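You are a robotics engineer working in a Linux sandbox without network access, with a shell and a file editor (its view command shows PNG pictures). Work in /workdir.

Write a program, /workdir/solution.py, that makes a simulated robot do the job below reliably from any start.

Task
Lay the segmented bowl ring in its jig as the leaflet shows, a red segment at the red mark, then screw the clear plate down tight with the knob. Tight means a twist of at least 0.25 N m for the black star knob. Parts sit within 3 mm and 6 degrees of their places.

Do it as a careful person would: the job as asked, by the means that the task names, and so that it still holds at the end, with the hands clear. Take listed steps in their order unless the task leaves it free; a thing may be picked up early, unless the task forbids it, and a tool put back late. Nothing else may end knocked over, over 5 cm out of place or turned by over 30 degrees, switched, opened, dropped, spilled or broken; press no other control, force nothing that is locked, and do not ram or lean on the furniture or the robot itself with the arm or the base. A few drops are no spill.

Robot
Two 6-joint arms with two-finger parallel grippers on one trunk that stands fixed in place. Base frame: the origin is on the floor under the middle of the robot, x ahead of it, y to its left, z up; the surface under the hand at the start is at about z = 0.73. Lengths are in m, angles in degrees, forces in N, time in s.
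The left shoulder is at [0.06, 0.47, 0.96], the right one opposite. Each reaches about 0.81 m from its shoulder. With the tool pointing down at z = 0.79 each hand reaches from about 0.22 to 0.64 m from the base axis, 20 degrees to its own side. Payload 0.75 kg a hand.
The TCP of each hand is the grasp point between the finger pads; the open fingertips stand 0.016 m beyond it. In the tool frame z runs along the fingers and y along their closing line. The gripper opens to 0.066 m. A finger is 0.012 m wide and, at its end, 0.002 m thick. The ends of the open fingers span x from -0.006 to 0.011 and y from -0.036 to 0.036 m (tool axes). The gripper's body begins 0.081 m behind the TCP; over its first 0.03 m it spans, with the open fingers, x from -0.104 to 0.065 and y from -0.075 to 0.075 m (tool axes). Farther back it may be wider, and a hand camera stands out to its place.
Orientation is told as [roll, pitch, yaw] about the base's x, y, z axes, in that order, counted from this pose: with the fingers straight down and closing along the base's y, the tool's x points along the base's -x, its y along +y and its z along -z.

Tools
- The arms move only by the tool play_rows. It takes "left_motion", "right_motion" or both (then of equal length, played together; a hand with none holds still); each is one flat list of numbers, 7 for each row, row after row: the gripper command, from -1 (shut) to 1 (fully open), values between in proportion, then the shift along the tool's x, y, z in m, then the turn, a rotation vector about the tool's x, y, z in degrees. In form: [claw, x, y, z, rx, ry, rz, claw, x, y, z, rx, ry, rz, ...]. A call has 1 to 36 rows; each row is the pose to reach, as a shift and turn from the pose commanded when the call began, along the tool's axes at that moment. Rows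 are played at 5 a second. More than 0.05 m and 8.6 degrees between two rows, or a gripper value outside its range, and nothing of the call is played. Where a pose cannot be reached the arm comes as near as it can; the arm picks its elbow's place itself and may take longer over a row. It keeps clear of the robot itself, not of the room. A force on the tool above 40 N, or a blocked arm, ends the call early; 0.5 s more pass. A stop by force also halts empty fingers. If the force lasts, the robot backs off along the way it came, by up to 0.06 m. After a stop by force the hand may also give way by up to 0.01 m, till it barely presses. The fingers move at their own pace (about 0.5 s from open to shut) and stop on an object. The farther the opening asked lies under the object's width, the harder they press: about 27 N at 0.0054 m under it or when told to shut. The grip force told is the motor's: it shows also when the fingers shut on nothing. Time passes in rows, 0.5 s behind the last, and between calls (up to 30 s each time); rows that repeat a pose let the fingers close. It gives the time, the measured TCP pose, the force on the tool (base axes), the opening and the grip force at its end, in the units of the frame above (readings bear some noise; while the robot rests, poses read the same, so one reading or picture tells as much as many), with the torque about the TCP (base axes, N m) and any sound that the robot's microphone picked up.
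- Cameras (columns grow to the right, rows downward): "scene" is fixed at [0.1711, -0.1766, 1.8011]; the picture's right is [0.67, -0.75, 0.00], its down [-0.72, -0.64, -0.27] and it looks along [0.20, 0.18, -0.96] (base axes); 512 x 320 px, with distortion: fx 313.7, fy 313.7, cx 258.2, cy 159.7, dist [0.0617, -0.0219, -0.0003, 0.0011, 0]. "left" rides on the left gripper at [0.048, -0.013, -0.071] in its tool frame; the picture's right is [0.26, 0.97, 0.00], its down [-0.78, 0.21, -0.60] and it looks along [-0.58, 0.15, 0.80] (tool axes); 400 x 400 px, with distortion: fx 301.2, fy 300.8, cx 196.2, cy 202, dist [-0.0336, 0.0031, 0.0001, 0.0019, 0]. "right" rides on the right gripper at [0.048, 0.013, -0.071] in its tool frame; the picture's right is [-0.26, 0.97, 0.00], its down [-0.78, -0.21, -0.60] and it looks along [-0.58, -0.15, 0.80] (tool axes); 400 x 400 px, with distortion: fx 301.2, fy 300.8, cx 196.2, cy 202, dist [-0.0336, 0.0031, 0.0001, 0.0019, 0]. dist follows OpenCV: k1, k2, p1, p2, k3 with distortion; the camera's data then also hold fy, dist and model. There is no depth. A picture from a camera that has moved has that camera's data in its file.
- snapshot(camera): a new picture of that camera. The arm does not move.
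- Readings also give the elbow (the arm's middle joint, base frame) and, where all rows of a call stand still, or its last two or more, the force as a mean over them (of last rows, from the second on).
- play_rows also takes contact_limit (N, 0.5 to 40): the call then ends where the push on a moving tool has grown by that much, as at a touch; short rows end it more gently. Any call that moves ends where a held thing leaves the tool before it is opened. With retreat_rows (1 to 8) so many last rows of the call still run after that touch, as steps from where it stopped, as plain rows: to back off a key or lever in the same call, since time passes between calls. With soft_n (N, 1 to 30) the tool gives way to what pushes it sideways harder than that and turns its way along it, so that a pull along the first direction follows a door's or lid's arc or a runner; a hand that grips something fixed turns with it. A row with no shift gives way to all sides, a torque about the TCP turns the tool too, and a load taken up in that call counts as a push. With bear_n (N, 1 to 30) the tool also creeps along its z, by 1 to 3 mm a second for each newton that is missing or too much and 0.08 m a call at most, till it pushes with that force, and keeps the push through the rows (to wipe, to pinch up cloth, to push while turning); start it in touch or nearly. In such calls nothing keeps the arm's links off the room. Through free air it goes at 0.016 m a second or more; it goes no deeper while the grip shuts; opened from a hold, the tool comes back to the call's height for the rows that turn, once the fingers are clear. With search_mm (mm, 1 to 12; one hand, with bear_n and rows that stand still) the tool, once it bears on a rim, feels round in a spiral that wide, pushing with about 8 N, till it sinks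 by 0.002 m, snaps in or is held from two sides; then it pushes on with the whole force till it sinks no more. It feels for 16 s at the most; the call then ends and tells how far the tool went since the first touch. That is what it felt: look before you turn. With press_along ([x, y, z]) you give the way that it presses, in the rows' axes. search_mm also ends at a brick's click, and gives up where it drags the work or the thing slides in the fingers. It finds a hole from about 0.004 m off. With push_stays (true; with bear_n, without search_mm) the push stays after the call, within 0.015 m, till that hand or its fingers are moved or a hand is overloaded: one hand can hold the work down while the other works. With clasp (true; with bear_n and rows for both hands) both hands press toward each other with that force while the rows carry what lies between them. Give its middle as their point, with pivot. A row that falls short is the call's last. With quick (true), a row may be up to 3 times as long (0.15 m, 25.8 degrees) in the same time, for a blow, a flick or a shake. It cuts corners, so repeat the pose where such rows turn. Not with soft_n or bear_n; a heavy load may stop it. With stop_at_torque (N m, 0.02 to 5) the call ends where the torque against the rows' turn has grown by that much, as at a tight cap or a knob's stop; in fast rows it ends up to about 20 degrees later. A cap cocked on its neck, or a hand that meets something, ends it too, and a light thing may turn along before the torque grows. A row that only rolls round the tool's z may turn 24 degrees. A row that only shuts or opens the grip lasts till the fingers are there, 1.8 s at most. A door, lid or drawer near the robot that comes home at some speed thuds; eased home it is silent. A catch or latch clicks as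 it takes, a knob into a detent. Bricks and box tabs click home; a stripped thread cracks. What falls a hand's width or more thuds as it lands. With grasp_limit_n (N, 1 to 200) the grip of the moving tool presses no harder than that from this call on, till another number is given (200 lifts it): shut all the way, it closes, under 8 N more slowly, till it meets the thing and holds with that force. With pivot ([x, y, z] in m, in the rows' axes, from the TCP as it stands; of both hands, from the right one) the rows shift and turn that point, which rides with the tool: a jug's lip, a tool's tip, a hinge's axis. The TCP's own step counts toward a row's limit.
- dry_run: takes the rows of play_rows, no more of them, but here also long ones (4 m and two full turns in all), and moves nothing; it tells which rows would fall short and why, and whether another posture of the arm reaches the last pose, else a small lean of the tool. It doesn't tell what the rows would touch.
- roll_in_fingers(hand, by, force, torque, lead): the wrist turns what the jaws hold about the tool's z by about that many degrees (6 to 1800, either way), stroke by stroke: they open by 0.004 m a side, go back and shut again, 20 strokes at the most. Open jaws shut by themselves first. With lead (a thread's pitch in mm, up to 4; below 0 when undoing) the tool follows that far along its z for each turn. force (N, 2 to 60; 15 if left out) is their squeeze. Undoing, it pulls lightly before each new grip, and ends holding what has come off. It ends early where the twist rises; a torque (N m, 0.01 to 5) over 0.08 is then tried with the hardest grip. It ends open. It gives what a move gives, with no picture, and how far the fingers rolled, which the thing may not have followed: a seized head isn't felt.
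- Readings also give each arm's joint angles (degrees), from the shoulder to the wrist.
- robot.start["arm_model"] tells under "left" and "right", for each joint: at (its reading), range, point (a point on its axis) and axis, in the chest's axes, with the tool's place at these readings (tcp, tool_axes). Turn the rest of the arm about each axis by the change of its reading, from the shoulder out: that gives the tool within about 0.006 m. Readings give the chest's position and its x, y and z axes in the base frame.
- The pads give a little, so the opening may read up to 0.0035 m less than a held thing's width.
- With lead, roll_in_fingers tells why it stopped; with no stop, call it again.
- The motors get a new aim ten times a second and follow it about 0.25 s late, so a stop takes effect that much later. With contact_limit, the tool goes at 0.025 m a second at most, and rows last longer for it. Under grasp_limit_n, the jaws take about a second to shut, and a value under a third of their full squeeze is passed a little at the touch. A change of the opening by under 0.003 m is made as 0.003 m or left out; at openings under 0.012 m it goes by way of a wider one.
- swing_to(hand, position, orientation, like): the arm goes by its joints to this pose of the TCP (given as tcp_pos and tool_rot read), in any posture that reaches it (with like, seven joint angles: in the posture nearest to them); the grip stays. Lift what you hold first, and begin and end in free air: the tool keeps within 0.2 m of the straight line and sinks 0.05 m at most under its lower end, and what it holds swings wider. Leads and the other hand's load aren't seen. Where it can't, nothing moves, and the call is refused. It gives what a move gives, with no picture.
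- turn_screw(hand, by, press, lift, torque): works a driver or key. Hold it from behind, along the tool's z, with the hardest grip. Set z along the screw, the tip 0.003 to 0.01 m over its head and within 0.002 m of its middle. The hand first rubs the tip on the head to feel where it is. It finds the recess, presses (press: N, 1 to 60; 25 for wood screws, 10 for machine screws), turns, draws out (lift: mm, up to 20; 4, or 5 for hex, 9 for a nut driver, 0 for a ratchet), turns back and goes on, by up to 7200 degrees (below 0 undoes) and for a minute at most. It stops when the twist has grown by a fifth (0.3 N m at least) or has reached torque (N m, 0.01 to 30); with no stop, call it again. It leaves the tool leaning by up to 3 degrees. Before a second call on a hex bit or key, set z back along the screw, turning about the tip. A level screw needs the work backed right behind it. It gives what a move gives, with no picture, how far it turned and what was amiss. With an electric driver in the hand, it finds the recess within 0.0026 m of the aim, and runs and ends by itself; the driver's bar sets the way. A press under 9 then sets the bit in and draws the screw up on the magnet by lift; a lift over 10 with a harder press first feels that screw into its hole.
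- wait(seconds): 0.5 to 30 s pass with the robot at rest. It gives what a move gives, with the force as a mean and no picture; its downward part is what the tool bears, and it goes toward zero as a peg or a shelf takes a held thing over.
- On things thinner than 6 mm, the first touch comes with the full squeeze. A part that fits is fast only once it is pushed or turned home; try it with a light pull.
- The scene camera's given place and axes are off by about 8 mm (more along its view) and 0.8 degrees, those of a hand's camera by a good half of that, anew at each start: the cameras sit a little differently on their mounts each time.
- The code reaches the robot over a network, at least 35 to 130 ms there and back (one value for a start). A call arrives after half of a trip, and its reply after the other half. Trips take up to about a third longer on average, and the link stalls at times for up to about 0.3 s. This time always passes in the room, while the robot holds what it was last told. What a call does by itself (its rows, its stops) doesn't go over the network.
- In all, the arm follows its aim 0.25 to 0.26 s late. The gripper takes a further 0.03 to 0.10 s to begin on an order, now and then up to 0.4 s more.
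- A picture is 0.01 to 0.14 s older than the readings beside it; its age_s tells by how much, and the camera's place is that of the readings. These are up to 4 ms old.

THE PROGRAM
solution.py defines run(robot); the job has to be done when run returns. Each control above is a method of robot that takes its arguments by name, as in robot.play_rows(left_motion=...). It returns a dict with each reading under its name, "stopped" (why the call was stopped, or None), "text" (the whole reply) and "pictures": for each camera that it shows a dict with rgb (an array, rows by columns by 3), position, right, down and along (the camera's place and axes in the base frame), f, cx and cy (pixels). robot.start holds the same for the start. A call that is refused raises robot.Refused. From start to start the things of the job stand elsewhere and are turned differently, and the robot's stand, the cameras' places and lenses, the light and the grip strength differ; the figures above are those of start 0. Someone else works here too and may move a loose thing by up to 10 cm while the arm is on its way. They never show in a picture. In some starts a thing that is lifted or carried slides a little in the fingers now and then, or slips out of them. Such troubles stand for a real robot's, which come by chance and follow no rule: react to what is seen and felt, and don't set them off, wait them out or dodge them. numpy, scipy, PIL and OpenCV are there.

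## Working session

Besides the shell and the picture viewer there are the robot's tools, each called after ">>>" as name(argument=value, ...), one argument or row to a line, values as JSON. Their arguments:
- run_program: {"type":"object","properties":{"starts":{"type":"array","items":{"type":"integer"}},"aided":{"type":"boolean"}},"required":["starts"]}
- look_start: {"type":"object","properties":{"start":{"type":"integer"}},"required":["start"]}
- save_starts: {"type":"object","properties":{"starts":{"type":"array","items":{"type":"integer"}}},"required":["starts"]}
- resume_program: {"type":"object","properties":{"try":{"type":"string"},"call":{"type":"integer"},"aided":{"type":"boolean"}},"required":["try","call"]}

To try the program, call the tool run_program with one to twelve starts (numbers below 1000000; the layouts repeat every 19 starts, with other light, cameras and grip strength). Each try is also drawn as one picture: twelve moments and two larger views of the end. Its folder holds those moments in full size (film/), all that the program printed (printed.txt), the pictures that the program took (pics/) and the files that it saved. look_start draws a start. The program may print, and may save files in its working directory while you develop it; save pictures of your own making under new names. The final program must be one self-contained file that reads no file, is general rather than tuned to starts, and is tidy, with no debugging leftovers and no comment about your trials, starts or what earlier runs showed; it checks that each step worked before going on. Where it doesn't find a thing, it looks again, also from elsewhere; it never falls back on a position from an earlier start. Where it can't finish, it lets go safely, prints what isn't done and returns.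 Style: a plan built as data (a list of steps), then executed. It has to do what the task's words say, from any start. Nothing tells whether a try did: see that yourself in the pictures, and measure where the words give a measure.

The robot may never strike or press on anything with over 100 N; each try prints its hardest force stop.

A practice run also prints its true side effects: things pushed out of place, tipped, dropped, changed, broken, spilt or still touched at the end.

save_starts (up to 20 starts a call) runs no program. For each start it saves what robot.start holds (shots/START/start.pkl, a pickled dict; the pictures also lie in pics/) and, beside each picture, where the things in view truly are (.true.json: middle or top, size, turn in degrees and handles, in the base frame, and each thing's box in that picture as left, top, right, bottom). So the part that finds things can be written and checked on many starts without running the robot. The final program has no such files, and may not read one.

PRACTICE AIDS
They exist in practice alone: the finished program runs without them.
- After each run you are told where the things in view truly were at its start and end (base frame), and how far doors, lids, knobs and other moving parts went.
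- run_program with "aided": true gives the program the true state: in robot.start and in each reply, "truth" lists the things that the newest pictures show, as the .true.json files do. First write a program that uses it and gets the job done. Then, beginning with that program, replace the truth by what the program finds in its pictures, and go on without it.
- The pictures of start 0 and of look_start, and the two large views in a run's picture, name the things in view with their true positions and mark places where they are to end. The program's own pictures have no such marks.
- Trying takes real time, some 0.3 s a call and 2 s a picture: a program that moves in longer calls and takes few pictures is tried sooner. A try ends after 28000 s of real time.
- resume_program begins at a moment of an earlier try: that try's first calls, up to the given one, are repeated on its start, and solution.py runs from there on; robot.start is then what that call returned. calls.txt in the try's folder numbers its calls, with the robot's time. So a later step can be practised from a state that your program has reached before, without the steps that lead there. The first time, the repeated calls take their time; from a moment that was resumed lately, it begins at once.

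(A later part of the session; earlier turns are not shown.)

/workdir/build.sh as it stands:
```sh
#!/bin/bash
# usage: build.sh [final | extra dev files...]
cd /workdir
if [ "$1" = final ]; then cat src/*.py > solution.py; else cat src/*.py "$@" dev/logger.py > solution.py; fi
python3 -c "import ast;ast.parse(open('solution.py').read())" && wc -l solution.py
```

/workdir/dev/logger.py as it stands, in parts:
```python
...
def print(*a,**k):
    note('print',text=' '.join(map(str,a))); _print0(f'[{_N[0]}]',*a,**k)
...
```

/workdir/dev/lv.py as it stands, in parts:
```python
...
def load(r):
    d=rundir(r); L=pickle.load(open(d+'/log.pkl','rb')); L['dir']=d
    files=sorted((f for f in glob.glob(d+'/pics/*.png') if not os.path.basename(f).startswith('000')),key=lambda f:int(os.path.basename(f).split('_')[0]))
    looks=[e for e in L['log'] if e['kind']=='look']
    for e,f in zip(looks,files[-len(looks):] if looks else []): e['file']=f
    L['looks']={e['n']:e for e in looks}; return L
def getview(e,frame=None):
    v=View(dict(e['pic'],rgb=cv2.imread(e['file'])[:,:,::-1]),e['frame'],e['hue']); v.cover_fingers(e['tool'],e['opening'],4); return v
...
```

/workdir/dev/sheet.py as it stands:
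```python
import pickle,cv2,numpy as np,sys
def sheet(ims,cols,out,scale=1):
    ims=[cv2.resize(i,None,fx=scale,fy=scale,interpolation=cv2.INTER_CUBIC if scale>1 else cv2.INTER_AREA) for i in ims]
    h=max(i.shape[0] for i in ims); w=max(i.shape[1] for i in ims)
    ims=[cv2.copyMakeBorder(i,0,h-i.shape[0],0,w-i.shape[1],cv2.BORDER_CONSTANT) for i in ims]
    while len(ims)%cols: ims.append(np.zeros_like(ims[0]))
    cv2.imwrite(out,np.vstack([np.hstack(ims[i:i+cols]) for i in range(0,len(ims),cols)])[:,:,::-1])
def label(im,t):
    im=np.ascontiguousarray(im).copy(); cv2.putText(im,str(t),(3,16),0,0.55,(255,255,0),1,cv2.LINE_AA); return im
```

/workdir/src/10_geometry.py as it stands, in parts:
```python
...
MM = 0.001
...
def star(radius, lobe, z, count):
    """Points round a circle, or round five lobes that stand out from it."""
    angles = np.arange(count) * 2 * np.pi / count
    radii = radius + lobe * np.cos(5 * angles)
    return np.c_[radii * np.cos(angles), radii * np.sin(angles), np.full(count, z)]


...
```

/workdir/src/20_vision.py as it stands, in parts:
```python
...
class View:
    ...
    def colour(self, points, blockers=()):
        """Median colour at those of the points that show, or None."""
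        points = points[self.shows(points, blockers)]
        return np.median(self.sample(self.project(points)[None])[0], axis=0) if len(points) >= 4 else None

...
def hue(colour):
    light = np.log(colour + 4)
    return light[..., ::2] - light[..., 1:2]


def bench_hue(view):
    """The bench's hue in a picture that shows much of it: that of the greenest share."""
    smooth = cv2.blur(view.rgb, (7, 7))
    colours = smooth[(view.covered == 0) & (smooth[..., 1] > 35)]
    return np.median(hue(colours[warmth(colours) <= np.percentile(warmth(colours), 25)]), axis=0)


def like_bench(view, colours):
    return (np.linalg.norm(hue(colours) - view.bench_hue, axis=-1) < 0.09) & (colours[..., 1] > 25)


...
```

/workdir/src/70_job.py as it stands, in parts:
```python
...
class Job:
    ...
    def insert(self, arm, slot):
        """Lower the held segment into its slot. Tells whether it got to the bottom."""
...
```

```bash
cd /workdir && cat src/7*.py
```

```text
# ---------------------------------------------------------------- the job

LOOKOUTS = [(-0.13, 0.09), (-0.11, 0.33), (0.08, 0.29), (-0.02, 0.2), (0.0, 0.45), (0.2, 0.33), (-0.2, 0.0), (0.0, 0.03)]
AROUND = np.array([(0, 0), (-0.1, 0), (0.1, 0), (0, -0.1), (0, 0.1)])


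class Job:
    def __init__(self, robot):
        self.bench = Bench()
        self.arms = [Arm(robot, side, self.bench) for side in ("right", "left")]

    def other(self, arm):
        return self.arms[arm is self.arms[0]]

    def look_at(self, arm, point, distance, choose=None):
        """A picture of point from the steepest vantage that is near at hand, or None if there is none."""
        def plain(q, slant):
            return slant + 0.1 * abs(q - arm.q).max()

        vantages = list(arm.vantages(np.r_[point, 0][:3], distance))
        if not vantages:
            return None
        self.other(arm).park()
        arm.travel(min(vantages, key=lambda vantage: (choose or plain)(*vantage))[0])
        return arm.look()

    def find_jig(self):
        """Find the jig roughly: from where the hands are, else from a row of other places."""
        places = [None] + [(x, y) for x in (0, -0.12) for y in (0, -0.18, 0.18)]
        for place, arm in product(places, self.arms):
            view = arm.look() if place is None else self.look_at(arm, place, 0.3)
            if view:
                frame, score, marked = spot_jig(view, (0, 0), 0.36, 0)
                fit = fit_body(view, jig_edges, frame, spread(4 * DEG, 20 * MM), (12, 8, 6, 4, 3, 2))
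                if score > 0.4 and marked and fit.hits > 120 and fit.share > 0.7:
                    jig = arm.cal.jig @ frame
                    for each in self.arms:
                        each.cal = Calibration(each.side, each.cal.told_mount, jig)
                    return
        raise Trouble("the jig was not found")

    def calibrate(self, side):
        """Look at the jig from varied postures till the arm's errors are known."""
        arm, tried = self.arms[side == "left"], []

        def novel(q, slant):
            apart = min((np.linalg.norm((q - old) * [2, 1, 1, 1.5, 1.5, 0.5]) for old in tried), default=0)
            return 0.5 * slant + 3 * max(slant - 40 * DEG, 0) - apart

        for distance in (0.28, 0.22, 0.26, 0.2) * 3:
            view = self.look_at(arm, (0, 0, RIM_TOP), distance, novel)
            if view is None:
                continue
            tried.append(arm.q)
            in_tool = View(view.picture, arm.cal.told_mount)
            fingers = fit_body(in_tool, finger_edges(arm.opening), arm.cal.told_mount @ inverse(arm.cal.mount),
                               spread(0.5 * DEG, 5 * MM), (30, 20, 10, 5, 3, 2))
            if fingers.share > 0.7:
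                arm.cal.add_fingers(fingers)
            guess, _, marked = spot_jig(view, (0, 0), 0.16, 0)
            guess = guess if marked else shift(*guess[:3, 3])
            fit = fit_body(view, jig_edges, guess, spread(4 * DEG, 20 * MM), (12, 8, 6, 4, 3, 2))
            if fit.hits > 120 and fit.share > 0.7 and abs(heading(fit.frame)) < 14 * DEG:
                arm.cal.add_sighting(arm.q, fit, view.frame)
                arm.cal.solve()
            if len(arm.cal.sightings) >= 7:
                return
        if len(arm.cal.sightings) < 4:
            raise Trouble(f"the {arm.side} arm could not be calibrated")

    def inspect(self, arm, point, distance=0.3, fallen=None):
        view = self.look_at(arm, point, distance)
        if view:
            if arm.bench_hue is None:
                arm.bench_hue = view.bench_hue = bench_hue(view)
            self.bench.mark_bare(view)
            self.bench.take_stock(view, point, 0.75 * distance, dict.fromkeys(MODELS.values()), fallen)

    def survey(self, side):
        for x, y in LOOKOUTS[:3]:
            self.inspect(self.arms[side == "left"], (x, y if side == "left" else -y))

    def search(self, thing, points):
        """Look at the points, from far and then from near, till a lost thing shows."""
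        for distance, point in product((0.24, 0.17), points):
            if thing.state == "lost":
                self.inspect(self.nearest_arm(point), point, distance, thing.kind)
        if thing.state == "lost":
            self.bench.things.remove(thing)

    def gather(self, kind):
        """The loose parts of a kind, once the lost parts are looked for and those astray are stood on the bench."""
        for _ in range(12):
            lost = self.bench.having("lost")
            rescues = (rescue(self.bench, thing, self.arms) for thing in self.bench.having("astray"))
            if lost:
                self.search(lost[0], lost[0].place[:2] + AROUND)
            elif plan := next(filter(None, rescues), None):
                self.pick(*plan)
                self.put_down(plan[0], set_aside(self.bench, plan[0]))
            elif self.bench.having("loose", kind=kind):
                return self.bench.having("loose", kind=kind)
            elif self.bench.having("astray", kind=kind):
                break
            else:
                self.bench.things.append(missing := Thing(kind, np.eye(4), "lost"))
                self.search(missing, [(x, y * side) for x, y in LOOKOUTS for side in (-1, 1)])
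                if missing.state == "lost":
                    raise Trouble(f"no {kind} part was found")
        raise Trouble(f"no {kind} part lies so that it can be used")

    def nearest_arm(self, point):
        return min(self.arms, key=lambda arm: np.linalg.norm(carry(arm.cal.jig, np.r_[point, 0][:3]) - SHOULDERS[arm.side]))

    def nearest_hand(self):
        """The arm whose hand is nearest to the stud."""
        return min(self.arms, key=lambda arm: np.linalg.norm(arm.tool[:2, 3]))

    # ------------------------------------------------------------ taking and letting go

    def pick(self, arm, thing, grasp):
        """Take a loose thing and lift it."""
        thing.failures.append((arm, grasp))
        self.other(arm).park()
        arm.jaws = WIDE_OPEN
        arm.travel(arm.offset_joints(arm.cal.joints(thing.frame @ grasp.tool), UP * 45 * MM))
        view, believed = arm.look(), thing.frame
        upright = thing.state == "loose" and thing in self.bench.take_stock(view, thing.place, 0.13, [thing.model])
        if not upright and thing not in self.bench.take_stock(view, thing.place, 0.04, [thing.model], thing.kind):
            thing.state = "lost"
            raise Trouble(f"the {thing.kind} part was not where it had been")
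        thing.frame = aligned(thing.frame, believed, thing.model)
        target, moved = thing.frame @ grasp.tool, gap(thing.frame, believed)
        if np.linalg.norm(moved[3:]) > 12 * MM or np.linalg.norm(moved[:3]) > 15 * DEG or not arm.reaches(target, SPARE / 2):
            raise Trouble(f"the {thing.kind} part lies otherwise than it seemed")
        arm.jaws = grasp.opening
        arm.glide(target, UP * 30 * MM)
        arm.glide(target, UP * 19 * MM)
        arm.glide(target, UP * 0, free=False)
        if arm.tool[2, 3] - target[2, 3] > 4.5 * MM:
            raise Trouble(f"the fingers did not get down beside the {thing.kind} part")
        arm.grip(SHUT)
        centred = grasp.tool.copy()
        centred[:3, 3] += centred[:3, :3] @ (carry(inverse(target), arm.tool[:3, 3]) * [1, 0, 1])
        arm.thing, arm.in_hand, thing.state = thing, inverse(centred), "held"
        if abs(arm.opening - grasp.width) > 3.5 * MM:
            self.let_go(arm, arm.opening + 10 * MM, "lost")
            raise Trouble(f"the {thing.kind} part did not come between the fingers as it should")
        arm.rise(32 * MM)
        self.check_hold(arm, arm.look())
        thing.failures.clear()

    def check_hold(self, arm, view):
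        """Measure how the held thing lies between the fingers. Tells whether it could be made out."""
        if arm.opening < 12 * MM:
            raise Trouble(f"the {arm.thing.kind} part slipped out")
        in_tool = View(view.picture, arm.cal.mount)
        fingers = [Solid(corners) for corners in both_fingers(FINGER, arm.opening + MM)]
        down = np.r_[0, 0, 0, -arm.tool[2, :3]] * [1, 1, 1, 1, 0, 1]
        pinched = spread((0.5 * DEG, 0, 0.5 * DEG), (0, 0.3 * MM, 0))
        sliding = spread((0, 1.2 * DEG, 0), (1.2 * MM, 0, MM)) + np.outer(down, down) * (2 * MM) ** 2
        best = None
        for slid, looseness in [(0, 1), (3 * MM, 2), (6 * MM, 4), (0, 16)]:
            fit = fit_body(in_tool, arm.thing.model.edges_of, nudged(arm.in_hand, down * slid),
                           pinched + sliding * looseness, (11, 8, 6, 6), fingers)
            best = fit if best is None or fit.share > best.share + 0.15 else best
            if best.share > 0.7:
                break
        if best.share > 0.5:
            arm.in_hand = best.frame
        return best.share > 0.5

    def let_go(self, arm, opening, state):
        thing = arm.thing
        thing.frame, thing.state = arm.tool @ arm.in_hand, state
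        arm.thing = None
        arm.grip(opening)
        arm.rise(38 * MM)

    def put_down(self, arm, frame):
        """Stand the held thing on the bench at frame. One that is let go aslant has to be looked for."""
        thing, opening = arm.thing, arm.opening + 14 * MM
        arm.travel(arm.offset_joints(arm.cal.joints(frame @ inverse(arm.in_hand)), UP * 38 * MM))
        self.check_hold(arm, arm.look())
        arm.glide(frame @ inverse(arm.in_hand), UP * 10 * MM)
        arm.glide(frame @ inverse(arm.in_hand), UP * -MM, free=False)
        self.let_go(arm, opening, "loose" if frame[2, 2] > np.cos(5 * DEG) else "lost")
        thing.frame = frame

    def fetch(self, kind, wanted):
        """Get a part of a kind into a hand by one of the wanted (cost, arm, grasp); returns that arm.

        Where no part lies so that it can be taken that way, one is first set down so that it can.
        """
        if not wanted:
            raise Trouble(f"no arm reaches the place of the {kind} part")
        cheapest = wanted[0][0]
        for _ in range(3):
            things = self.gather(kind)
            plan = (direct_pick(self.bench, things, wanted, cheapest + REGRASP_COST)
                    or staging(self.bench, things, self.arms, wanted, cheapest + 0.7)
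                    or direct_pick(self.bench, things, wanted, np.inf)
                    or staging(self.bench, things, self.arms, wanted, cheapest + REGRASP_COST + 0.1)
                    or staging(self.bench, things, self.arms, wanted, np.inf))
            if plan is None:
                raise Trouble(f"no {kind} part can be grasped")
            arm, thing, grasp, *stopover = plan
            self.pick(arm, thing, grasp)
            if not stopover:
                return arm
            self.put_down(arm, *stopover)
        raise Trouble(f"the {kind} part could not be brought within reach")

    def sight_jig(self, arm, view):
        """Where the jig shows in a close picture; the arm's calibration learns from it too."""
        blockers = [STUD, *self.bench.blockers()]
        if arm.thing:
            blockers += [solid.at(arm.tool @ arm.in_hand) for solid in arm.thing.model.shape[-1:]]
        fit = fit_body(view, jig_edges, np.eye(4), spread(0.5 * DEG, 2 * MM), (7, 5, 3, 2), blockers)
        if fit.hits > 40 and fit.share > 0.6:
            arm.cal.add_sighting(arm.q, fit, view.frame)
            arm.cal.solve()
            view.frame = arm.tool @ arm.cal.mount
            fit = fit_body(view, jig_edges, np.eye(4), spread(0.12 * DEG, 0.6 * MM), (3, 2), blockers)
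            return fit.frame
        return np.eye(4)

    # ------------------------------------------------------------ the ring

    def lay(self, colour, slot):
        """Put a segment of that colour into its slot."""
        arm = self.fetch(colour, ways_to_lay(self.bench, self.arms, slot))
        thing = arm.thing
        if not any(self.insert(arm, slot) for _ in range(3)):
            raise Trouble(f"the {colour} segment does not go into its slot")
        self.let_go(arm, SEG_WIDTH + 11 * MM, "fitted")
        thing.frame = slot_pose(slot)
        arm.grip(55 * MM)
        views = chain([arm.look()], (self.look_at(arm, thing.place, distance) for distance in (0.16, 0.22)))
        if not any(self.seated(arm, thing, view) for view in views if view):
            thing.state = "lost"
            raise Trouble(f"the {colour} segment does not sit in its slot")

    def seated(self, arm, thing, view):
        """Whether a picture shows a segment where it is meant to be."""
        meant = self.sight_jig(arm, view) @ thing.frame
        fit = fit_body(view, segment_edges, meant, spread(2 * DEG, 2 * MM), (12, 8, 5, 3, 3), self.bench.blockers(thing))
        miss = gap(fit.frame, meant)
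        debug("   seated", fit.hits, round(fit.share, 2), gap(inverse(meant) @ fit.frame, np.eye(4)) / np.r_[[DEG] * 3, [MM] * 3])
        return fit.share > 0.5 and np.linalg.norm(miss[3:]) < 3 * MM and np.linalg.norm(miss[:3]) < 6 * DEG

    def insert(self, arm, slot):
        """Lower the held segment into its slot. Tells whether it got to the bottom."""
        def approach():
            found = seating(arm, inverse(arm.in_hand), slot, clearance, np.arange(-4, 5, 2) * DEG, SPARE / 2)
            if found is None:
                raise Trouble(f"the {arm.thing.kind} segment cannot be laid as it is held")
            return *found, entry_offset(slot, found[0])

        outward, sideways, clearance = -slot_pose(slot)[:3, 1], slot_pose(slot)[:3, 0], self.bench.terrain(2 * MM)
        tilt, target, entry = approach()
        arm.travel(arm.offset_joints(arm.cal.joints(target), entry + UP * 34 * MM))
        view = arm.look()
        if not self.check_hold(arm, view):
            raise Trouble(f"the {arm.thing.kind} segment cannot be made out between the fingers")
        jig = self.sight_jig(arm, view)
        tilt, target, entry = approach()
        target = jig @ target
        for lift in (29 * MM, 26 * MM):
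            arm.glide(target, entry + UP * lift)
        arm.glide(target, entry + UP * 9 * MM, free=not slot % 2)
        if arm.tool[2, 3] - target[2, 3] > 16 * MM:
            debug("landed")
            arm.rise(15 * MM)
            return False
        wedged = outward * max(SEG_HEIGHT * np.sin(tilt) - 2.3 * MM, 0) * (slot % 2)
        if slot % 2:
            arm.glide(target, wedged + UP * 8 * MM, free=False)
        arm.glide(target, wedged, UP * -MM, free=False)
        debug(f"slot {slot} {arm.side} tilt {tilt / DEG:.0f} left", gap(arm.tool, target)[3:] / MM)
        for size in (1.5 * MM, 3 * MM):
            if arm.tool[2, 3] - target[2, 3] > 2.8 * MM:
                arm.glide(target, *(way * size - UP * MM for way in (-outward, sideways, outward, -sideways, -outward, 0)), free=False)
                debug("  wiggled", gap(arm.tool, target)[3:] / MM)
        down = arm.tool[2, 3] - target[2, 3] < 2.8 * MM
        if not down:
            arm.rise(30 * MM)
        return down

    # ------------------------------------------------------------ the clamp

    def onto_stud(self, arm, depth, end, share):
        """Set the held thing level on the stud, that deep, from where it is to go down to the height end.

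        Its heading lies that share of the way along the arm's sweep. Returns the rest of the sweep.
        """
        thing, yaws = arm.thing, sweep(arm, inverse(arm.in_hand), end, 0)
        if len(yaws) < 4:
            raise Trouble(f"the {thing.kind} cannot be brought to the stud as it is held")
        yaws = yaws[round(share * len(yaws)):]
        frame = on_stud(STUD_TOP - depth, yaws[0])
        arm.travel(arm.offset_joints(arm.cal.joints(frame @ inverse(arm.in_hand)), UP * (depth + 26 * MM)))
        for lift in (18 * MM, 11 * MM):
            arm.glide(frame @ inverse(arm.in_hand), UP * (depth + lift))
            view = arm.look()
            if not self.check_hold(arm, view):
                raise Trouble(f"the {thing.kind} cannot be made out between the fingers")
            jig = self.sight_jig(arm, view)
        target = jig @ frame @ inverse(arm.in_hand)
        for lift in (7 * MM, 4 * MM):
            arm.glide(target, UP * (depth + lift))
        debug("over", gap(arm.tool, target)[3:] / MM - UP * depth / MM)
        for size in (0, 1.5 * MM, 3 * MM):
            circle = star(size, 0, 0, 8)[:8 if size else 0]
            arm.glide(target, *(circle - UP * 3 * MM), UP * -3 * MM, free=False)
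            view = arm.look()
            self.check_hold(arm, view)
            miss = gap(inverse(self.sight_jig(arm, view)) @ arm.tool @ arm.in_hand, frame)[3:]
            debug("in", gap(arm.tool, target)[3:] / MM, miss / MM)
            if np.linalg.norm(miss[:2]) < 2.2 * MM and miss[2] < 0.62 * depth:
                thing.frame, thing.state, arm.thing = frame, "fitted", None
                return yaws
        raise Trouble(f"the {thing.kind} does not go onto the stud")

    def thread_plate(self):
        self.onto_stud(self.fetch("plate", ways_to_centre(self.arms, FLAT_PLATE, RING_TOP)), 7 * MM, RING_TOP, 0.5)

    def lower_plate(self):
        """Lower the plate along the stud. Where it sticks, letting go of it sets it straight."""
        arm, plate = self.nearest_hand(), self.bench.having("fitted", kind="plate")[0]
        tool, yaw = inverse(arm.in_hand), heading(plate.frame)
        for _ in range(4):
            heights = np.arange(plate.place[2] - 6 * MM, RING_TOP - 7 * MM, -6 * MM).clip(RING_TOP - MM)
            for height in heights if arm.jaws == SHUT else ():
                arm.move(on_stud(height, yaw) @ tool, free=False)
                plate.frame = on_stud((arm.tool @ arm.in_hand)[2, 3], yaw)
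                debug("lower", round(height / MM), gap(arm.tool @ arm.in_hand, on_stud(height, yaw)) / np.r_[[DEG] * 3, [MM] * 3])
                if plate.place[2] > height + 7 * MM:
                    break
            arm.grip(56 * MM)
            fit = fit_body(arm.look(), plate_edges, on_stud(RING_TOP, yaw), spread(0.3 * DEG, 2 * MM), (9, 6, 4))
            debug("plate", fit.share, fit.frame[:3, 3] / MM)
            if fit.share > 0.55 and abs(fit.frame[2, 3] - RING_TOP) < 3.5 * MM:
                plate.frame = on_stud(RING_TOP, yaw)
                return arm.rise(38 * MM)
            arm.move(plate.frame @ tool, free=False)
            arm.grip(SHUT)
        raise Trouble("the plate does not come down on the ring")

    def stroke(self, arm, knob, tool, yaws):
        """Turn the gripped knob through the headings, feeling the twist after each step. Tells whether it is tight."""
        yaw, twist = yaws[0], 0.0
        while yaw > yaws[-1] + DEG and twist < TIGHT:
            far_up = knob.place[2] > KNOB_END + 2.5 * MM
            step = min((3 if twist > 0.12 else 30 if far_up else 10) * DEG, yaw - yaws[-1])
            between = np.linspace(yaw, yaw - step, int(step / (6 * DEG)) + 2)[1:]
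            arm.follow([arm.cal.joints(on_stud(knob.place[2] - 2 * MM * far_up, angle) @ tool) for angle in between], free=False)
            yaw, twist = yaw - step, arm.twist
            knob.frame = on_stud(max(knob.place[2] - PITCH * step / (2 * np.pi), KNOB_END), 0)
            (print if twist >= TIGHT else debug)("twist %.2f at %.0f" % (twist, (yaws[0] - yaw) / DEG), (arm.tool @ inverse(tool))[:3, 3] / MM, round(knob.place[2] / MM, 1), arm.opening)
            if twist >= TIGHT and far_up:
                raise Trouble("the knob jams before it is down")
        return twist >= TIGHT

    def start_knob(self):
        """Set the knob on the stud and give it its first turn."""
        arm = self.fetch("knob", ways_to_centre(self.arms, STANDING_KNOB, KNOB_START))
        knob = arm.thing
        yaws = self.onto_stud(arm, STUD_TOP - KNOB_START, KNOB_START, 0.1)
        self.stroke(arm, knob, inverse(arm.in_hand), yaws[:-1])
        arm.grip(56 * MM)
        arm.rise(38 * MM)

    def screw_down(self):
        """Turn the knob stroke by stroke till it is tight."""
        arm, tool, yaws = way_to_screw(self.arms)
        debug("screw", arm.side, np.arccos(-tool[2, 2]) / DEG, np.ptp(yaws) / DEG)
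        knob = self.bench.having("fitted", kind="knob")[0]
        self.other(arm).park()
        arm.jaws = 56 * MM
        target = on_stud(knob.place[2], yaws[0]) @ tool
        arm.travel(arm.offset_joints(arm.cal.joints(target), UP * 32 * MM))
        self.sight_jig(arm, arm.look())
        for lift in (18 * MM, 4 * MM, 0):
            arm.glide(target, UP * lift)
        for _ in range(int(10 * 2 * np.pi / np.ptp(yaws))):
            arm.grip(SHUT)
            if abs(arm.opening - 2 * KNOB_RADIUS) > 4 * MM:
                raise Trouble("the knob is not between the fingers")
            tight = self.stroke(arm, knob, tool, yaws)
            arm.grip(52 * MM)
            if tight:
                return arm.rise(35 * MM)
            arm.follow([arm.cal.joints(on_stud(knob.place[2], yaw) @ tool) for yaw in yaws[::2][::-1]], free=False)
        raise Trouble("the knob does not get tight")

    # ------------------------------------------------------------ getting out of trouble

    def recover(self):
        """Lift the hands out of touch and empty them."""
        for arm in self.arms:
            if not arm.thing and (arm.jaws == SHUT or arm.opening < arm.jaws - 3 * MM):
                arm.grip(arm.opening + 14 * MM if arm.jaws == SHUT else max(arm.opening - 5 * MM, 5 * MM))
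            if arm.cal.sightings and carry(arm.tool, FINGERTIP)[2] < 0.09:
                arm.rise(40 * MM)
            if arm.thing and arm.opening < 12 * MM:
                self.let_go(arm, WIDE_OPEN, "lost")
            elif arm.thing:
                self.put_down(arm, set_aside(self.bench, arm))

    def withdraw(self):
        self.recover()
        for arm in self.arms:
            arm.park()

    def attempt(self, action, *arguments):
        """Carry out one step; after trouble, get clear and try it anew."""
        for count in range(TRIES):
            try:
                if count:
                    self.recover()
                return action(self, *arguments)
            except Trouble as trouble:
                print("Trying again:", trouble)
        raise Trouble("too many tries failed")


TRIES = 6
PLAN = [
    ("find the jig", Job.find_jig),
    *[step for side in ("right", "left") for step in [(f"calibrate the {side} arm", Job.calibrate, side),
                                                      (f"survey the {side} half of the bench", Job.survey, side)]],
    *[(f"lay a {colour} segment in slot {slot}", Job.lay, colour, slot)
      for colour, slots in [("red", (0, 4, 8)), ("dark", (6, 2, 10)), ("pale", (7, 5, 9, 3, 11, 1))] for slot in slots],
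    ("thread the plate on the stud", Job.thread_plate),
    ("lower the plate onto the ring", Job.lower_plate),
    ("start the knob on the stud", Job.start_knob),
    ("screw the knob down tight", Job.screw_down),
]


def run(robot):
    job = Job(robot)
    for index, (title, *step) in enumerate(PLAN):
        try:
            job.attempt(*step)
        except Trouble as trouble:
            print(f"Gave up ({trouble}). Not done:", "; ".join(title for title, *_ in PLAN[index:]))
            break
    try:
        job.attempt(Job.withdraw)
    except Trouble as trouble:
        print("The hands could not be withdrawn:", trouble)
```

```bash
cd /workdir && cat dev/lv.py; cat dev/logger.py; cat dev/resume.py; ls runs/036_start53; cat runs/036_start53/printed.txt | tail -30
```

```text
# log viewer: lv.py RUN [from to] [-p n,n,.. | -p who-substring] [-s scale]
import pickle,sys,glob,os
os.chdir('/workdir/dev')
exec(''.join(open(f).read() for f in sorted(glob.glob('../src/*.py'))))
from sheet import sheet,label
np.set_printoptions(suppress=True,linewidth=220,precision=1)
U=np.array([DEG]*3+[MM]*3)
def rundir(r): return sorted(glob.glob(f'../runs/{r}*'))[-1] if not r.startswith('s') else sorted(glob.glob(f'../runs/*_start{r[1:]}'))[-1]
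def load(r):
    d=rundir(r); L=pickle.load(open(d+'/log.pkl','rb')); L['dir']=d
    files=sorted((f for f in glob.glob(d+'/pics/*.png') if not os.path.basename(f).startswith('000')),key=lambda f:int(os.path.basename(f).split('_')[0]))
    looks=[e for e in L['log'] if e['kind']=='look']
    for e,f in zip(looks,files[-len(looks):] if looks else []): e['file']=f
    L['looks']={e['n']:e for e in looks}; return L
def getview(e,frame=None):
    v=View(dict(e['pic'],rgb=cv2.imread(e['file'])[:,:,::-1]),e['frame'],e['hue']); v.cover_fingers(e['tool'],e['opening'],4); return v
def image(v,sc=1.5): return cv2.resize(np.clip(255*(v.rgb/255)**0.7,0,255).astype(np.uint8),None,fx=sc,fy=sc,interpolation=cv2.INTER_CUBIC)
def dots(im,px,sc,col=(255,0,255),r=11):
    for u in px: cv2.circle(im,tuple(np.round(((u+.5)*sc-.5)*16).astype(int)),r,col,-1,cv2.LINE_AA,4)
    return im
def show(L,ns,sc=1.0,cols=4,out='a.png',marks=True):
    ims=[]
    for n in ns:
        e=L['looks'][n]; im=image(getview(e),sc)
        for f in L['log']:
            if marks and f['kind']=='fit' and f['n']==n: dots(im,f['pts'],sc,(255,0,255) if f['share']>0.66 else (0,255,255))
        ims.append(label(im,f"{n} {e['arm'][0]} {e['who'][:34]}"))
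    sheet(ims,min(cols,len(ims)),out)
def line(e):
    k=e['kind']
    if k=='follow': return f"{e['arm'][0]} {e['who'][:38]:38} at {carry(e['tool'],FINGERTIP)/MM} miss {e['miss']/U} {e['stop'] or ''}"
    if k=='fit' and not e['who'].startswith('find_'): return f"  fit {e['body']} {e['who'][:25]} {e['hits']} {e['share']:.2f} d {gap(e['frame'],e['guess'])/U}"
    if k=='look': return f"{e['arm'][0]} LOOK {e['who']} open {e['opening']*1e3:.1f}"
    if k=='print': return 'PRINT '+e['text']
    if k=='call' and e['name'] not in('snapshot','play_rows'): return 'CALL '+e['name']+' '+str(e['r'].get('stopped'))
if __name__=='__main__':
    a=sys.argv[1:]; L=load(a[0]); opt={a[i]:a[i+1] for i in range(len(a)-1) if a[i] in('-p','-s','-c','-g','-m')}
    nums=[int(x) for x in a[1:3] if x.isdigit()] if len(a)>2 and a[1].isdigit() else []
    lo,hi=nums if len(nums)==2 else (0,10**9)
    if '-p' in opt:
        p=opt['-p']; ns=[int(x) for x in p.split(',')] if p[0].isdigit() else [n for n,e in L['looks'].items() if (p=='all' or p in e['who']) and lo<=n<=hi]
        show(L,ns,float(opt.get('-s',1)),int(opt.get('-c',4)),marks='-m' not in opt); print(ns)
    else:
        for e in L['log']:
            t=line(e)
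            if t and lo<=e['n']<=hi and opt.get('-g','') in t: print(e['n'],t)
JX=[465,415,465,515,465,415,515,515,465,465,415,515,415,515,515,515,465,465,515]; JY=[-50,-50,-100,0,-50,-50,-100,0,50,-150,-100,-50,-100,0,0,-150,-150,0,-100]
def truejig(L):
    st=int(L['dir'].split('start')[-1])%19; return shift(JX[st]*MM,JY[st]*MM,0.73)
def job_at(L,sub):
    import io,zlib
    e=[e for e in L['log'] if e['kind']=='step' and sub in f"{e['name']}{e['args']}"][0]
    class U(pickle.Unpickler):
        def persistent_load(s,k): return None if k=='robot' else LAYING_GRASPS[0] if k=='grasp' else globals()[k]
    job=Job.__new__(Job); job.__dict__.update(U(io.BytesIO(zlib.decompress(e['state']))).load()); job.bench.grid=Bench().grid; return job


# ================= DEV LOGGER =================
import pickle as _pk, sys as _sys, traceback as _tb, time as _time
LOG=[]; _N=[0]; _T=[0.]
def _who(k=2,n=4):
    f=_sys._getframe(k); o=[]
    while f and len(o)<n:
        if not f.f_code.co_name.startswith(('_','<')): o.append(f.f_code.co_name)
        f=f.f_back
    return '<'.join(o)
def note(kind,**k): LOG.append(dict(kind=kind,n=_N[0],t=_T[0],**k))
class _Proxy:
    def __init__(s,r): s._r=r; s.start=r.start; s.Refused=r.Refused
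    def __getattr__(s,name):
        def _call(**k):
            r=getattr(s._r,name)(**k); _N[0]+=1; _T[0]=r.get('t',_T[0])
            d={a:b for a,b in r.items() if a not in('pictures','text','truth')}
            d['pictures']={c:{a:b for a,b in p.items() if a!='rgb'} for c,p in r.get('pictures',{}).items()}
            if name=='snapshot': d['truth']=r.get('truth')
            note('call',name=name,args=k,r=d,who=_who(2,6)); return r
        return _call
_look0=Arm.look
def _look(s):
    v=_look0(s); v.n=_N[0]
    note('look',arm=s.side,who=_who(),frame=v.frame,tool=s.tool,q=s.q,opening=s.opening,hue=s.bench_hue,cal=s.cal.values.copy(),mount=s.cal.mount,pic=LOG[-1]['r']['pictures'][s.side],truth=LOG[-1]['r']['truth'],
         things=[(t.kind,t.frame.copy(),t.state) for t in s.bench.things],in_hand=s.in_hand if s.thing else None)
    return v
Arm.look=_look
_follow0=Arm.follow
def _follow(s,path,*a,**k):
    q0=s.q; r='exc'
    try: r=_follow0(s,path,*a,**k)
    finally: note('follow',arm=s.side,who=_who(),q0=q0,goal=path[-1],q=s.q,command=s.command,lag=s.lag.copy(),stop=r,miss=gap(s.tool@shift(*FINGERTIP),s.cal.tool(path[-1])@shift(*FINGERTIP)),tool=s.tool)
    return r
Arm.follow=_follow
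_fit0=fit_body
def fit_body(view,edges_of,guess,prior,reaches,blockers=()):
    f=_fit0(view,edges_of,guess,prior,reaches,blockers); w=_who()
    if not w.startswith('find_') or f.share>0.5:
        note('fit',who=w,view=getattr(view,'n',0),vframe=view.frame,body=getattr(edges_of,'__qualname__','').split('.')[0],guess=guess,prior=prior,reaches=reaches,frame=f.frame,cov=f.covariance,hits=f.hits,share=f.share,pts=(lambda X:view.project(X[view.shows(X,blockers)]).astype(np.float32))(carry(f.frame,edges_of(carry(inverse(f.frame),view.eye))[0])))
    return f
_print0=print
def print(*a,**k):
    note('print',text=' '.join(map(str,a))); _print0(f'[{_N[0]}]',*a,**k)
def debug(*a): note('print',text=' '.join(map(str,a)))
import io as _io, zlib as _zl
def _shared():
    d={k:v for k,v in globals().items() if isinstance(v,(type,Model)) and getattr(v,'__module__',None) in (Job.__module__,None) and not k.startswith('_')}
    return d
class _Pk(_pk.Pickler):
    def persistent_id(s,o):
        if isinstance(o,_Proxy): return 'robot'
        if isinstance(o,Grasp): return 'grasp'
        if isinstance(o,(type,Model)): return next((k for k,v in _shared().items() if v is o),None)
def _dump(job):
    b=_io.BytesIO(); grid=job.bench.grid; job.bench.grid=None
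    try: _Pk(b,2).dump(job.__dict__)
    finally: job.bench.grid=grid
    return _zl.compress(b.getvalue())
def _restore(job,data,robot):
    class U(_pk.Unpickler):
        def persistent_load(s,k): return robot if k=='robot' else LAYING_GRASPS[0] if k=='grasp' else globals()[k]
    job.__dict__.update(U(_io.BytesIO(_zl.decompress(data))).load()); job.bench.grid=Bench().grid
_attempt0=Job.attempt
def _attempt(s,action,*a):
    try: note('step',name=action.__name__,args=a,state=_dump(s))
    except Exception as e: _print0('no checkpoint',e)
    return _attempt0(s,action,*a)
Job.attempt=_attempt
if 'RESUME' in globals():
    def _init(s,robot):
        _restore(s,RESUME[0],robot)
        for a in s.arms:
            o=RESUME[3].get(a.side)
            if o:
                a.read(robot.start); a.in_step=True
                for k in ('command','lag'):
                    if k in o: setattr(a,k,np.array(o[k]))
                if 'jaws' in o: a.jaws=o['jaws']
                if 'cal' in o: a.cal.adopt(np.array(o['cal']))
    Job.__init__=_init
    PLAN=PLAN[next(i for i,p in enumerate(PLAN) if (p[1].__name__,tuple(p[2:]))==RESUME[1]):]; _N[0]=RESUME[2]
_run0=run
def run(robot):
    np.set_printoptions(suppress=True,linewidth=200,precision=2); t0=_time.process_time()
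    try: _run0(_Proxy(robot))
    except Exception: _print0(_tb.format_exc()[-1200:])
    finally:
        _print0('calls',_N[0],'t',_T[0],'cpu',round(_time.process_time()-t0))
        _pk.dump(dict(start={a:b for a,b in robot.start.items() if a!='pictures'},log=LOG),open('log.pkl','wb'))
# resume.py RUN step-substring|callnumber [as-step-name|-] [extra dev files] : builds solution.py for resume_program
import sys,pickle,glob,subprocess
d=sorted(glob.glob(f'/workdir/runs/{sys.argv[1]}*'))[-1]; L=pickle.load(open(d+'/log.pkl','rb'))
over={}
if sys.argv[2].isdigit():
    n=int(sys.argv[2]); e=[e for e in L['log'] if e['kind']=='step' and e['n']<=n][-1]
    for f in L['log']:
        if e['n']<f['n']<=n:
            if f['kind']=='follow': over.setdefault(f['arm'],{}).update(command=f['command'].tolist(),lag=f['lag'].tolist())
            if f['kind']=='look': over.setdefault(f['arm'],{}).update(cal=f['cal'].tolist())
            if f['kind']=='call' and f['name']=='play_rows':
                for s in ('left','right'):
                    if s+'_motion' in f['args']: over.setdefault(s,{}).update(jaws=(f['args'][s+'_motion'][-7]+1)*0.033)
else:
    e=[e for e in L['log'] if e['kind']=='step' and sys.argv[2] in f"{e['name']}{e['args']}"][0]; n=e['n']
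name=(sys.argv[3],()) if len(sys.argv)>3 and sys.argv[3]!='-' else (e['name'],e['args'])
open('/workdir/dev/state.py','w').write(f"\nRESUME=({e['state']!r},{name!r},{n},{over!r})\n")
subprocess.run(['/workdir/build.sh',*sys.argv[4:],'dev/state.py']); print(d.split('/')[-1],'call',n)
calls.txt
film
film.png
log.pkl
pics
printed.txt
solution.py
[325] Trying again: no pale part lies so that it can be used
[325] Trying again: no pale part lies so that it can be used
[325] Trying again: no pale part lies so that it can be used
[325] Trying again: no pale part lies so that it can be used
[325] Trying again: no pale part lies so that it can be used
[325] Trying again: no pale part lies so that it can be used
[325] Gave up (too many tries failed). Not done: lay a pale segment in slot 1; thread the plate on the stud; lower the plate onto the ring; start the knob on the stud; screw the knob down tight
calls 326 t 676.6 cpu 30
```

```bash
cd /workdir && cat > dev/t32.py <<'E'
import sys; sys.path.insert(0,'/workdir/dev')
from lv import *
L=load(sys.argv[1]); prev=None
for e in L['log']:
    if e['kind']=='look':
        cur=[(k,tuple((f[:3,3]/MM).round()),s) for k,f,s in e['things'] if s not in('fitted','held')]
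        if prev is not None:
            new=[c for c in cur if not any(c[0]==p[0] and c[2]==p[2] and np.linalg.norm(np.subtract(c[1],p[1]))<4 for p in prev)]
            gone=[c for c in prev if not any(c[0]==p[0] and c[2]==p[2] and np.linalg.norm(np.subtract(c[1],p[1]))<4 for p in cur)]
            if new or gone: print(last['n'],last['who'][:30],'+',[(a,*map(int,b),c) for a,b,c in new],'-',[(a,*map(int,b),c) for a,b,c in gone])
        prev=cur; last=e
    if e['kind']=='print' and 'Trying' in e['text']: print(e['n'],e['text'])
E
python3 dev/t32.py 036_start53
```

```text
26 look_at<inspect<survey<attempt + [('dark', -143, -71, 11, 'loose')] - []
28 look_at<inspect<survey<attempt + [('red', -132, -338, 12, 'loose'), ('pale', -129, -215, 11, 'loose'), ('red', 16, -376, 11, 'loose'), ('knob', -51, -133, 0, 'loose')] - []
30 look_at<inspect<survey<attempt + [('pale', 49, -139, 11, 'loose'), ('dark', -30, -264, 11, 'loose')] - [('pale', -129, -215, 11, 'loose')]
48 look_at<inspect<survey<attempt + [('pale', -56, 155, 11, 'loose'), ('red', -116, 193, 11, 'loose'), ('dark', -150, 6, 11, 'loose')] - []
50 look_at<inspect<survey<attempt + [('pale', -138, 274, 11, 'loose'), ('pale', -156, 327, 11, 'loose'), ('plate', 67, 240, 0, 'loose'), ('pale', 17, 379, 11, 'loose')] - []
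56 pick<fetch<lay<attempt + [] - [('red', -132, -338, 12, 'loose')]
75 pick<fetch<lay<attempt + [] - [('red', 17, -373, 11, 'loose')]
93 pick<fetch<lay<attempt + [] - [('red', -115, 192, 11, 'loose')]
113 pick<fetch<lay<attempt + [] - [('dark', -143, -71, 11, 'loose')]
131 pick<fetch<lay<attempt + [] - [('dark', -30, -264, 11, 'loose')]
151 pick<fetch<lay<attempt + [] - [('dark', -150, 6, 11, 'loose')]
172 pick<fetch<lay<attempt + [] - [('pale', 48, -141, 12, 'loose')]
191 pick<fetch<lay<attempt + [] - [('pale', -56, 156, 11, 'loose')]
213 pick<fetch<lay<attempt + [] - [('pale', -137, 272, 11, 'loose')]
222 put_down<fetch<lay<attempt + [('pale', -160, 240, 11, 'loose')] - []
230 pick<fetch<lay<attempt + [] - [('pale', -160, 240, 11, 'loose')]
253 pick<fetch<lay<attempt + [] - [('pale', -157, 327, 12, 'loose')]
261 put_down<fetch<lay<attempt + [('pale', -196, 264, 11, 'loose')] - []
269 pick<fetch<lay<attempt + [] - [('pale', -196, 264, 11, 'loose')]
291 pick<fetch<lay<attempt + [] - [('pale', 19, 381, 11, 'loose')]
299 put_down<fetch<lay<attempt + [('pale', -88, 204, 11, 'loose')] - []
306 pick<fetch<lay<attempt + [] - [('pale', -88, 204, 11, 'loose')]
323 lay<attempt<run<run + [('pale', 0, 0, 0, 'lost')] - []
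325 Trying again: no pale part lies so that it can be used
325 Trying again: no pale part lies so that it can be used
325 Trying again: no pale part lies so that it can be used
325 Trying again: no pale part lies so that it can be used
325 Trying again: no pale part lies so that it can be used
325 Trying again: no pale part lies so that it can be used
```

```bash
cd /workdir && python3 dev/lv.py 036_start53 318 326; python3 dev/lv.py 036_start53 -p 28,30,323,325 -s 1.2 -c 2
```

```text
318 r glide<insert<lay<attempt               at [-52.5  34.9  33.1] miss [-0.   0.1  0.2 -0.4  0.6 -0.4] 
319 r glide<insert<lay<attempt               at [-51.1  35.1  25.3] miss [ 0.3 -0.3  0.2  0.9  0.8  0.8] 
319 PRINT slot 11 right tilt 0 left [ 0.91  0.75 -0.2 ]
321 r rise<let_go<lay<attempt                at [-51.6  34.6  60. ] miss [-0.3  0.4 -0.1 -1.2 -0.7 -2.3] 
323 r LOOK lay<attempt<run<run open 54.7
323   fit jig_edges sight_jig<seated<lay<atte 107 0.96 d [-0.  -0.1  0.  -0.2  0.1  0.2]
323   fit jig_edges sight_jig<seated<lay<atte 107 0.96 d [-0.  -0.   0.  -0.2  0.1  0.1]
323   fit segment_edges seated<lay<attempt<run 44 0.85 d [0.4 0.2 0.1 1.5 0.8 0.1]
323 PRINT    seated 44 0.85 [-0.32  0.22  0.11 -1.43  0.92  0.08]
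324 r travel<look_at<inspect<search          at [-108.   -97.6  148.6] miss [-0.1  0.3  0.3 -0.8 -0.6 -1.6] 
325 r LOOK look_at<inspect<search<gather open 54.7
325 PRINT Trying again: no pale part lies so that it can be used
325 PRINT Trying again: no pale part lies so that it can be used
325 PRINT Trying again: no pale part lies so that it can be used
325 PRINT Trying again: no pale part lies so that it can be used
325 PRINT Trying again: no pale part lies so that it can be used
325 PRINT Trying again: no pale part lies so that it can be used
325 PRINT Gave up (too many tries failed). Not done: lay a pale segment in slot 1; thread the plate on the stud; lower the plate onto the ring; start the knob on the stud; screw the knob down tight
326 r travel<park<withdraw<attempt           at [-239.4 -319.9  243.6] miss [ 0.1 -0.3 -0.1 -0.7 -1.   0.3] 
[28, 30, 323, 325]
```

View /workdir/dev/a.png

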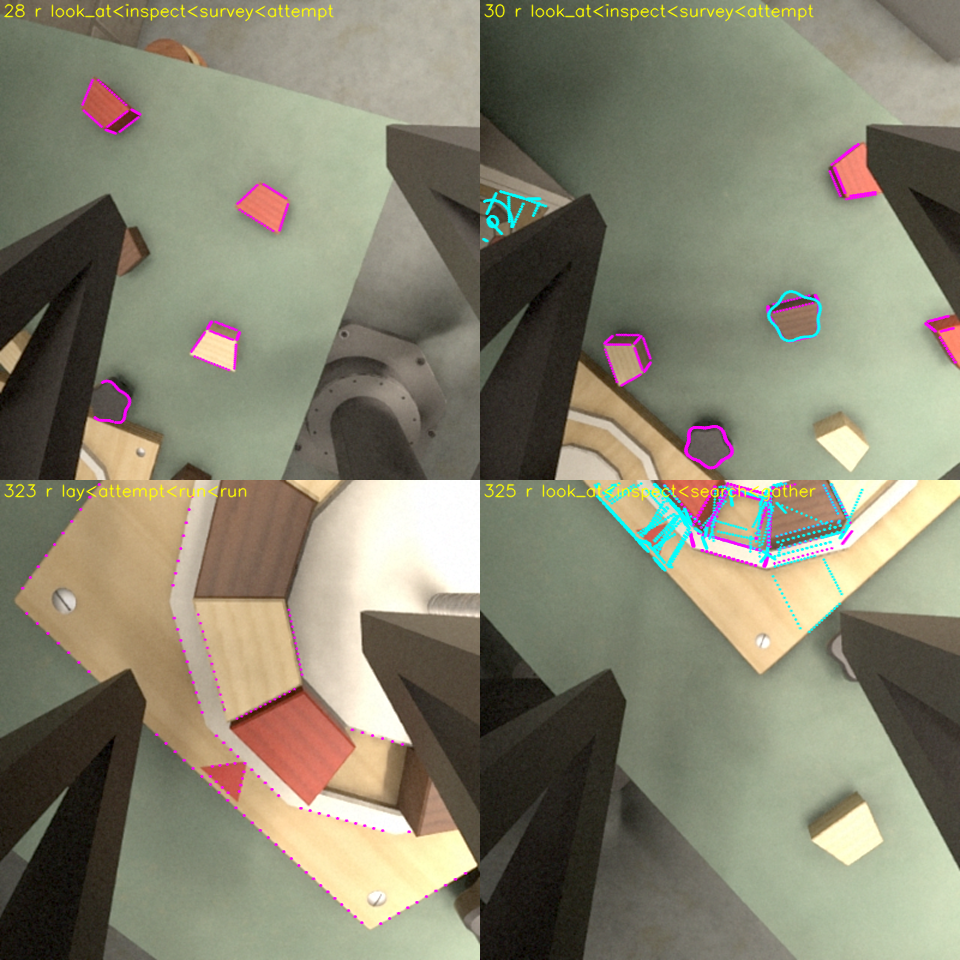

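```bash
cd /workdir && cat > dev/t33.py <<'E'
import sys; sys.path.insert(0,'/workdir/dev')
from lv import *
L=load('036_start53')
np.set_printoptions(precision=2)
for n in (28,30,325):
    e=L['looks'][n]; v=getview(e); v.bench_hue=e['hue'] if e['hue'] is not None else bench_hue(v)
    P=np.array([-129,-215,22])*MM+star(5*MM,0,0,8)
    c=v.colour(P); b=v.colour(P+[0.0,0.05,-0.022])
    print(n,c,hue(c)-v.bench_hue,'bench',b,hue(b),v.bench_hue,like_bench(v,c))
E
python3 dev/t33.py
```

```text
28 [254.32 215.64 151.88] [ 0.25 -0.12] bench [104.06 115.13  90.42] [-0.1  -0.23] [-0.08 -0.22] False
30 [253.51 253.82 202.2 ] [0.08 0.  ] bench [129.15 141.77 112.04] [-0.09 -0.23] [-0.08 -0.22] True
325 [254.48 254.19 199.83] [ 0.09 -0.01] bench [142.59 154.03 121.88] [-0.08 -0.23] [-0.08 -0.22] True
```

```bash
cd /workdir && grep -H "Trying again" runs/0[12]*/printed.txt runs/036*/printed.txt | sed 's/runs\///; s/\/printed.txt//' | cut -c1-170 | grep -v "036_start53" | tail -70; ls runs | wc -l
```

```text
024_start20:[246] Trying again: the pale segment does not go into its slot
024_start20:[289] Trying again: the pale segment does not go into its slot
024_start20:[332] Trying again: the pale segment does not go into its slot
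024_start20:[423] Trying again: the pale segment does not go into its slot
024_start20:[466] Trying again: the pale segment does not go into its slot
024_start20:[509] Trying again: the pale segment does not go into its slot
024_start20:[552] Trying again: the pale segment does not go into its slot
024_start20:[595] Trying again: the pale segment does not go into its slot
024_start20:[651] Trying again: the pale segment cannot be made out between the fingers
024_start20:[702] Trying again: the plate does not go onto the stud
024_start20:[732] Trying again: the plate does not go onto the stud
024_start20:[762] Trying again: the plate does not go onto the stud
024_start20:[787] Trying again: the left arm stopped: stopped in row 6 (left hand): the force on the tool passed its limit at 40 N (the readings are from after the stop);
024_start20:[801] Trying again: the fingers did not get down beside the plate part
024_start20:[824] Trying again: the plate does not go onto the stud
024_start22:[211] Trying again: the pale segment does not go into its slot
024_start22:[254] Trying again: the pale segment does not go into its slot
024_start22:[461] Trying again: the plate cannot be brought to the stud as it is held
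024_start22:[477] Trying again: the plate cannot be brought to the stud as it is held
024_start22:[493] Trying again: the plate cannot be brought to the stud as it is held
024_start22:[524] Trying again: the plate does not go onto the stud
024_start22:[540] Trying again: the plate cannot be brought to the stud as it is held
024_start22:[556] Trying again: the plate cannot be brought to the stud as it is held
024_start23:[343] Trying again: the right arm stopped: stopped in row 6 (right hand): the held thing left the tool; the commanded pose is now the measured one
024_start24:[62] Trying again: the red part was not where it had been
024_start24:[405] Trying again: no loose plate part was found
024_start24:[485] Trying again: no loose plate part was found
024_start25:[364] Trying again: no plate part can be grasped
024_start25:[365] Trying again: no plate part can be grasped
024_start25:[365] Trying again: no plate part can be grasped
024_start25:[365] Trying again: no plate part can be grasped
024_start25:[365] Trying again: no plate part can be grasped
024_start25:[365] Trying again: no plate part can be grasped
024_start28:[345] Trying again: the pale segment does not go into its slot
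024_start28:[372] Trying again: no plate part can be grasped
024_start28:[373] Trying again: no plate part can be grasped
024_start28:[373] Trying again: no plate part can be grasped
024_start28:[373] Trying again: no plate part can be grasped
024_start28:[373] Trying again: no plate part can be grasped
024_start28:[373] Trying again: no plate part can be grasped
025_start20:[294] Trying again: the plate part was not where it had been
025_start25:[386] Trying again: the pale segment does not go into its slot
025_start28:[61] Trying again: the red part was not where it had been
025_start30:[380] Trying again: the pale segment does not go into its slot
025_start30:[407] Trying again: no plate part can be grasped
025_start30:[408] Trying again: no plate part can be grasped
025_start30:[408] Trying again: no plate part can be grasped
025_start30:[408] Trying again: no plate part can be grasped
025_start30:[408] Trying again: no plate part can be grasped
025_start30:[408] Trying again: no plate part can be grasped
025_start31:[70] Trying again: the red part was not where it had been
025_start32:[372] Trying again: the knob part lies otherwise than it seemed
025_start34:[223] Trying again: the pale part was not where it had been
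026_start40:[337] Trying again: the pale segment does not go into its slot
026_start40:[348] Trying again: the pale part lies otherwise than it seemed
026_start45:[350] Trying again: the left arm stopped: stopped in row 2 (left hand): the force on the tool passed its limit at 179 N (the readings are from after the stop)
026_start46:[82] Trying again: the red part was not where it had been
026_start46:[537] Trying again: the left arm stopped: left hand out of reach, approached as far as the arm can
026_start46:[555] Trying again: the left arm stopped: stopped in row 5 (left hand): the force on the tool passed its limit at 42 N (the readings are from after the stop);
026_start46:[556] Trying again: the left arm stopped: stopped in row 5 (left hand): the force on the tool passed its limit at 40 N (the readings are from after the stop);
026_start46:[557] Trying again: the left arm stopped: stopped in row 6 (left hand): the force on the tool passed its limit at 40 N (the readings are from after the stop);
026_start47:[184] Trying again: the pale part was not where it had been
026_start49:[306] Trying again: the pale part was not where it had been
036_start29:[91] Trying again: the red part lies otherwise than it seemed
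036_start29:[252] Trying again: no dark part was found
036_start29:[260] Trying again: the dark part was not where it had been
036_start50:[80] Trying again: the red part lies otherwise than it seemed
036_start51:[264] Trying again: the fingers did not get down beside the pale part
036_start55:[99] Trying again: the red part lies otherwise than it seemed
036_start56:[577] Trying again: the right arm stopped: stopped in row 1 (right hand): the force on the tool passed its limit at 40 N (the readings are from after the stop
83
```

```bash
cd /workdir && python3 dev/t32.py 036_start29 | tail -32
```

```text
33 look_at<inspect<survey<attempt + [('pale', -58, -128, 11, 'loose'), ('dark', -163, -100, 11, 'loose'), ('pale', -57, -201, 11, 'loose'), ('pale', -134, 123, 11, 'loose')] - []
35 look_at<inspect<survey<attempt + [('dark', -73, -266, 10, 'loose'), ('red', -5, -330, 10, 'loose'), ('red', -165, -355, 12, 'loose')] - []
37 look_at<inspect<survey<attempt + [('knob', 73, -251, 0, 'loose')] - []
63 look_at<inspect<survey<attempt + [('pale', -134, 119, 12, 'loose'), ('red', -72, 182, 10, 'loose'), ('pale', -82, 280, 11, 'loose'), ('plate', 52, 181, 0, 'loose')] - [('pale', -134, 123, 11, 'loose')]
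65 look_at<inspect<survey<attempt + [('pale', -83, 342, 12, 'loose')] - []
71 pick<fetch<lay<attempt + [] - [('red', -5, -330, 10, 'loose')]
91 Trying again: the red part lies otherwise than it seemed
94 pick<fetch<lay<attempt + [] - [('red', -165, -355, 11, 'loose')]
113 pick<fetch<lay<attempt + [] - [('red', -73, 183, 11, 'loose')]
134 pick<fetch<lay<attempt + [] - [('dark', -74, -266, 10, 'loose')]
152 pick<fetch<lay<attempt + [] - [('dark', -166, -100, 11, 'loose')]
168 lay<attempt<run<run + [('dark', 0, 0, 0, 'lost')] - []
252 Trying again: no dark part was found
257 look_at<inspect<search<gather + [('dark', -195, 187, 11, 'loose')] - [('dark', 0, 0, 0, 'lost')]
260 Trying again: the dark part was not where it had been
260 pick<fetch<lay<attempt + [('dark', -195, 187, 11, 'lost'), ('pale', -174, 261, 11, 'loose')] - [('dark', -195, 187, 11, 'loose')]
263 look_at<inspect<search<gather + [('dark', -113, 226, 11, 'loose')] - [('dark', -195, 187, 11, 'lost')]
266 pick<fetch<lay<attempt + [] - [('dark', -113, 226, 11, 'loose')]
275 put_down<fetch<lay<attempt + [('dark', -112, 216, 11, 'loose')] - []
283 pick<fetch<lay<attempt + [] - [('dark', -112, 216, 11, 'loose')]
303 pick<fetch<lay<attempt + [] - [('pale', -57, -203, 11, 'loose')]
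323 pick<fetch<lay<attempt + [] - [('pale', -134, 120, 13, 'loose')]
343 pick<fetch<lay<attempt + [] - [('pale', -82, 282, 11, 'loose')]
364 pick<fetch<lay<attempt + [] - [('pale', -58, -130, 11, 'loose')]
384 pick<fetch<lay<attempt + [] - [('pale', -83, 342, 11, 'loose')]
404 pick<fetch<lay<attempt + [] - [('pale', -175, 263, 12, 'loose')]
424 pick<fetch<thread_plate<attemp + [] - [('plate', 53, 183, 0, 'loose')]
432 put_down<fetch<thread_plate<at + [('plate', -112, 204, 0, 'loose')] - []
440 pick<fetch<thread_plate<attemp + [] - [('plate', -112, 204, 0, 'loose')]
466 pick<fetch<start_knob<attempt + [] - [('knob', 74, -249, -1, 'loose')]
```

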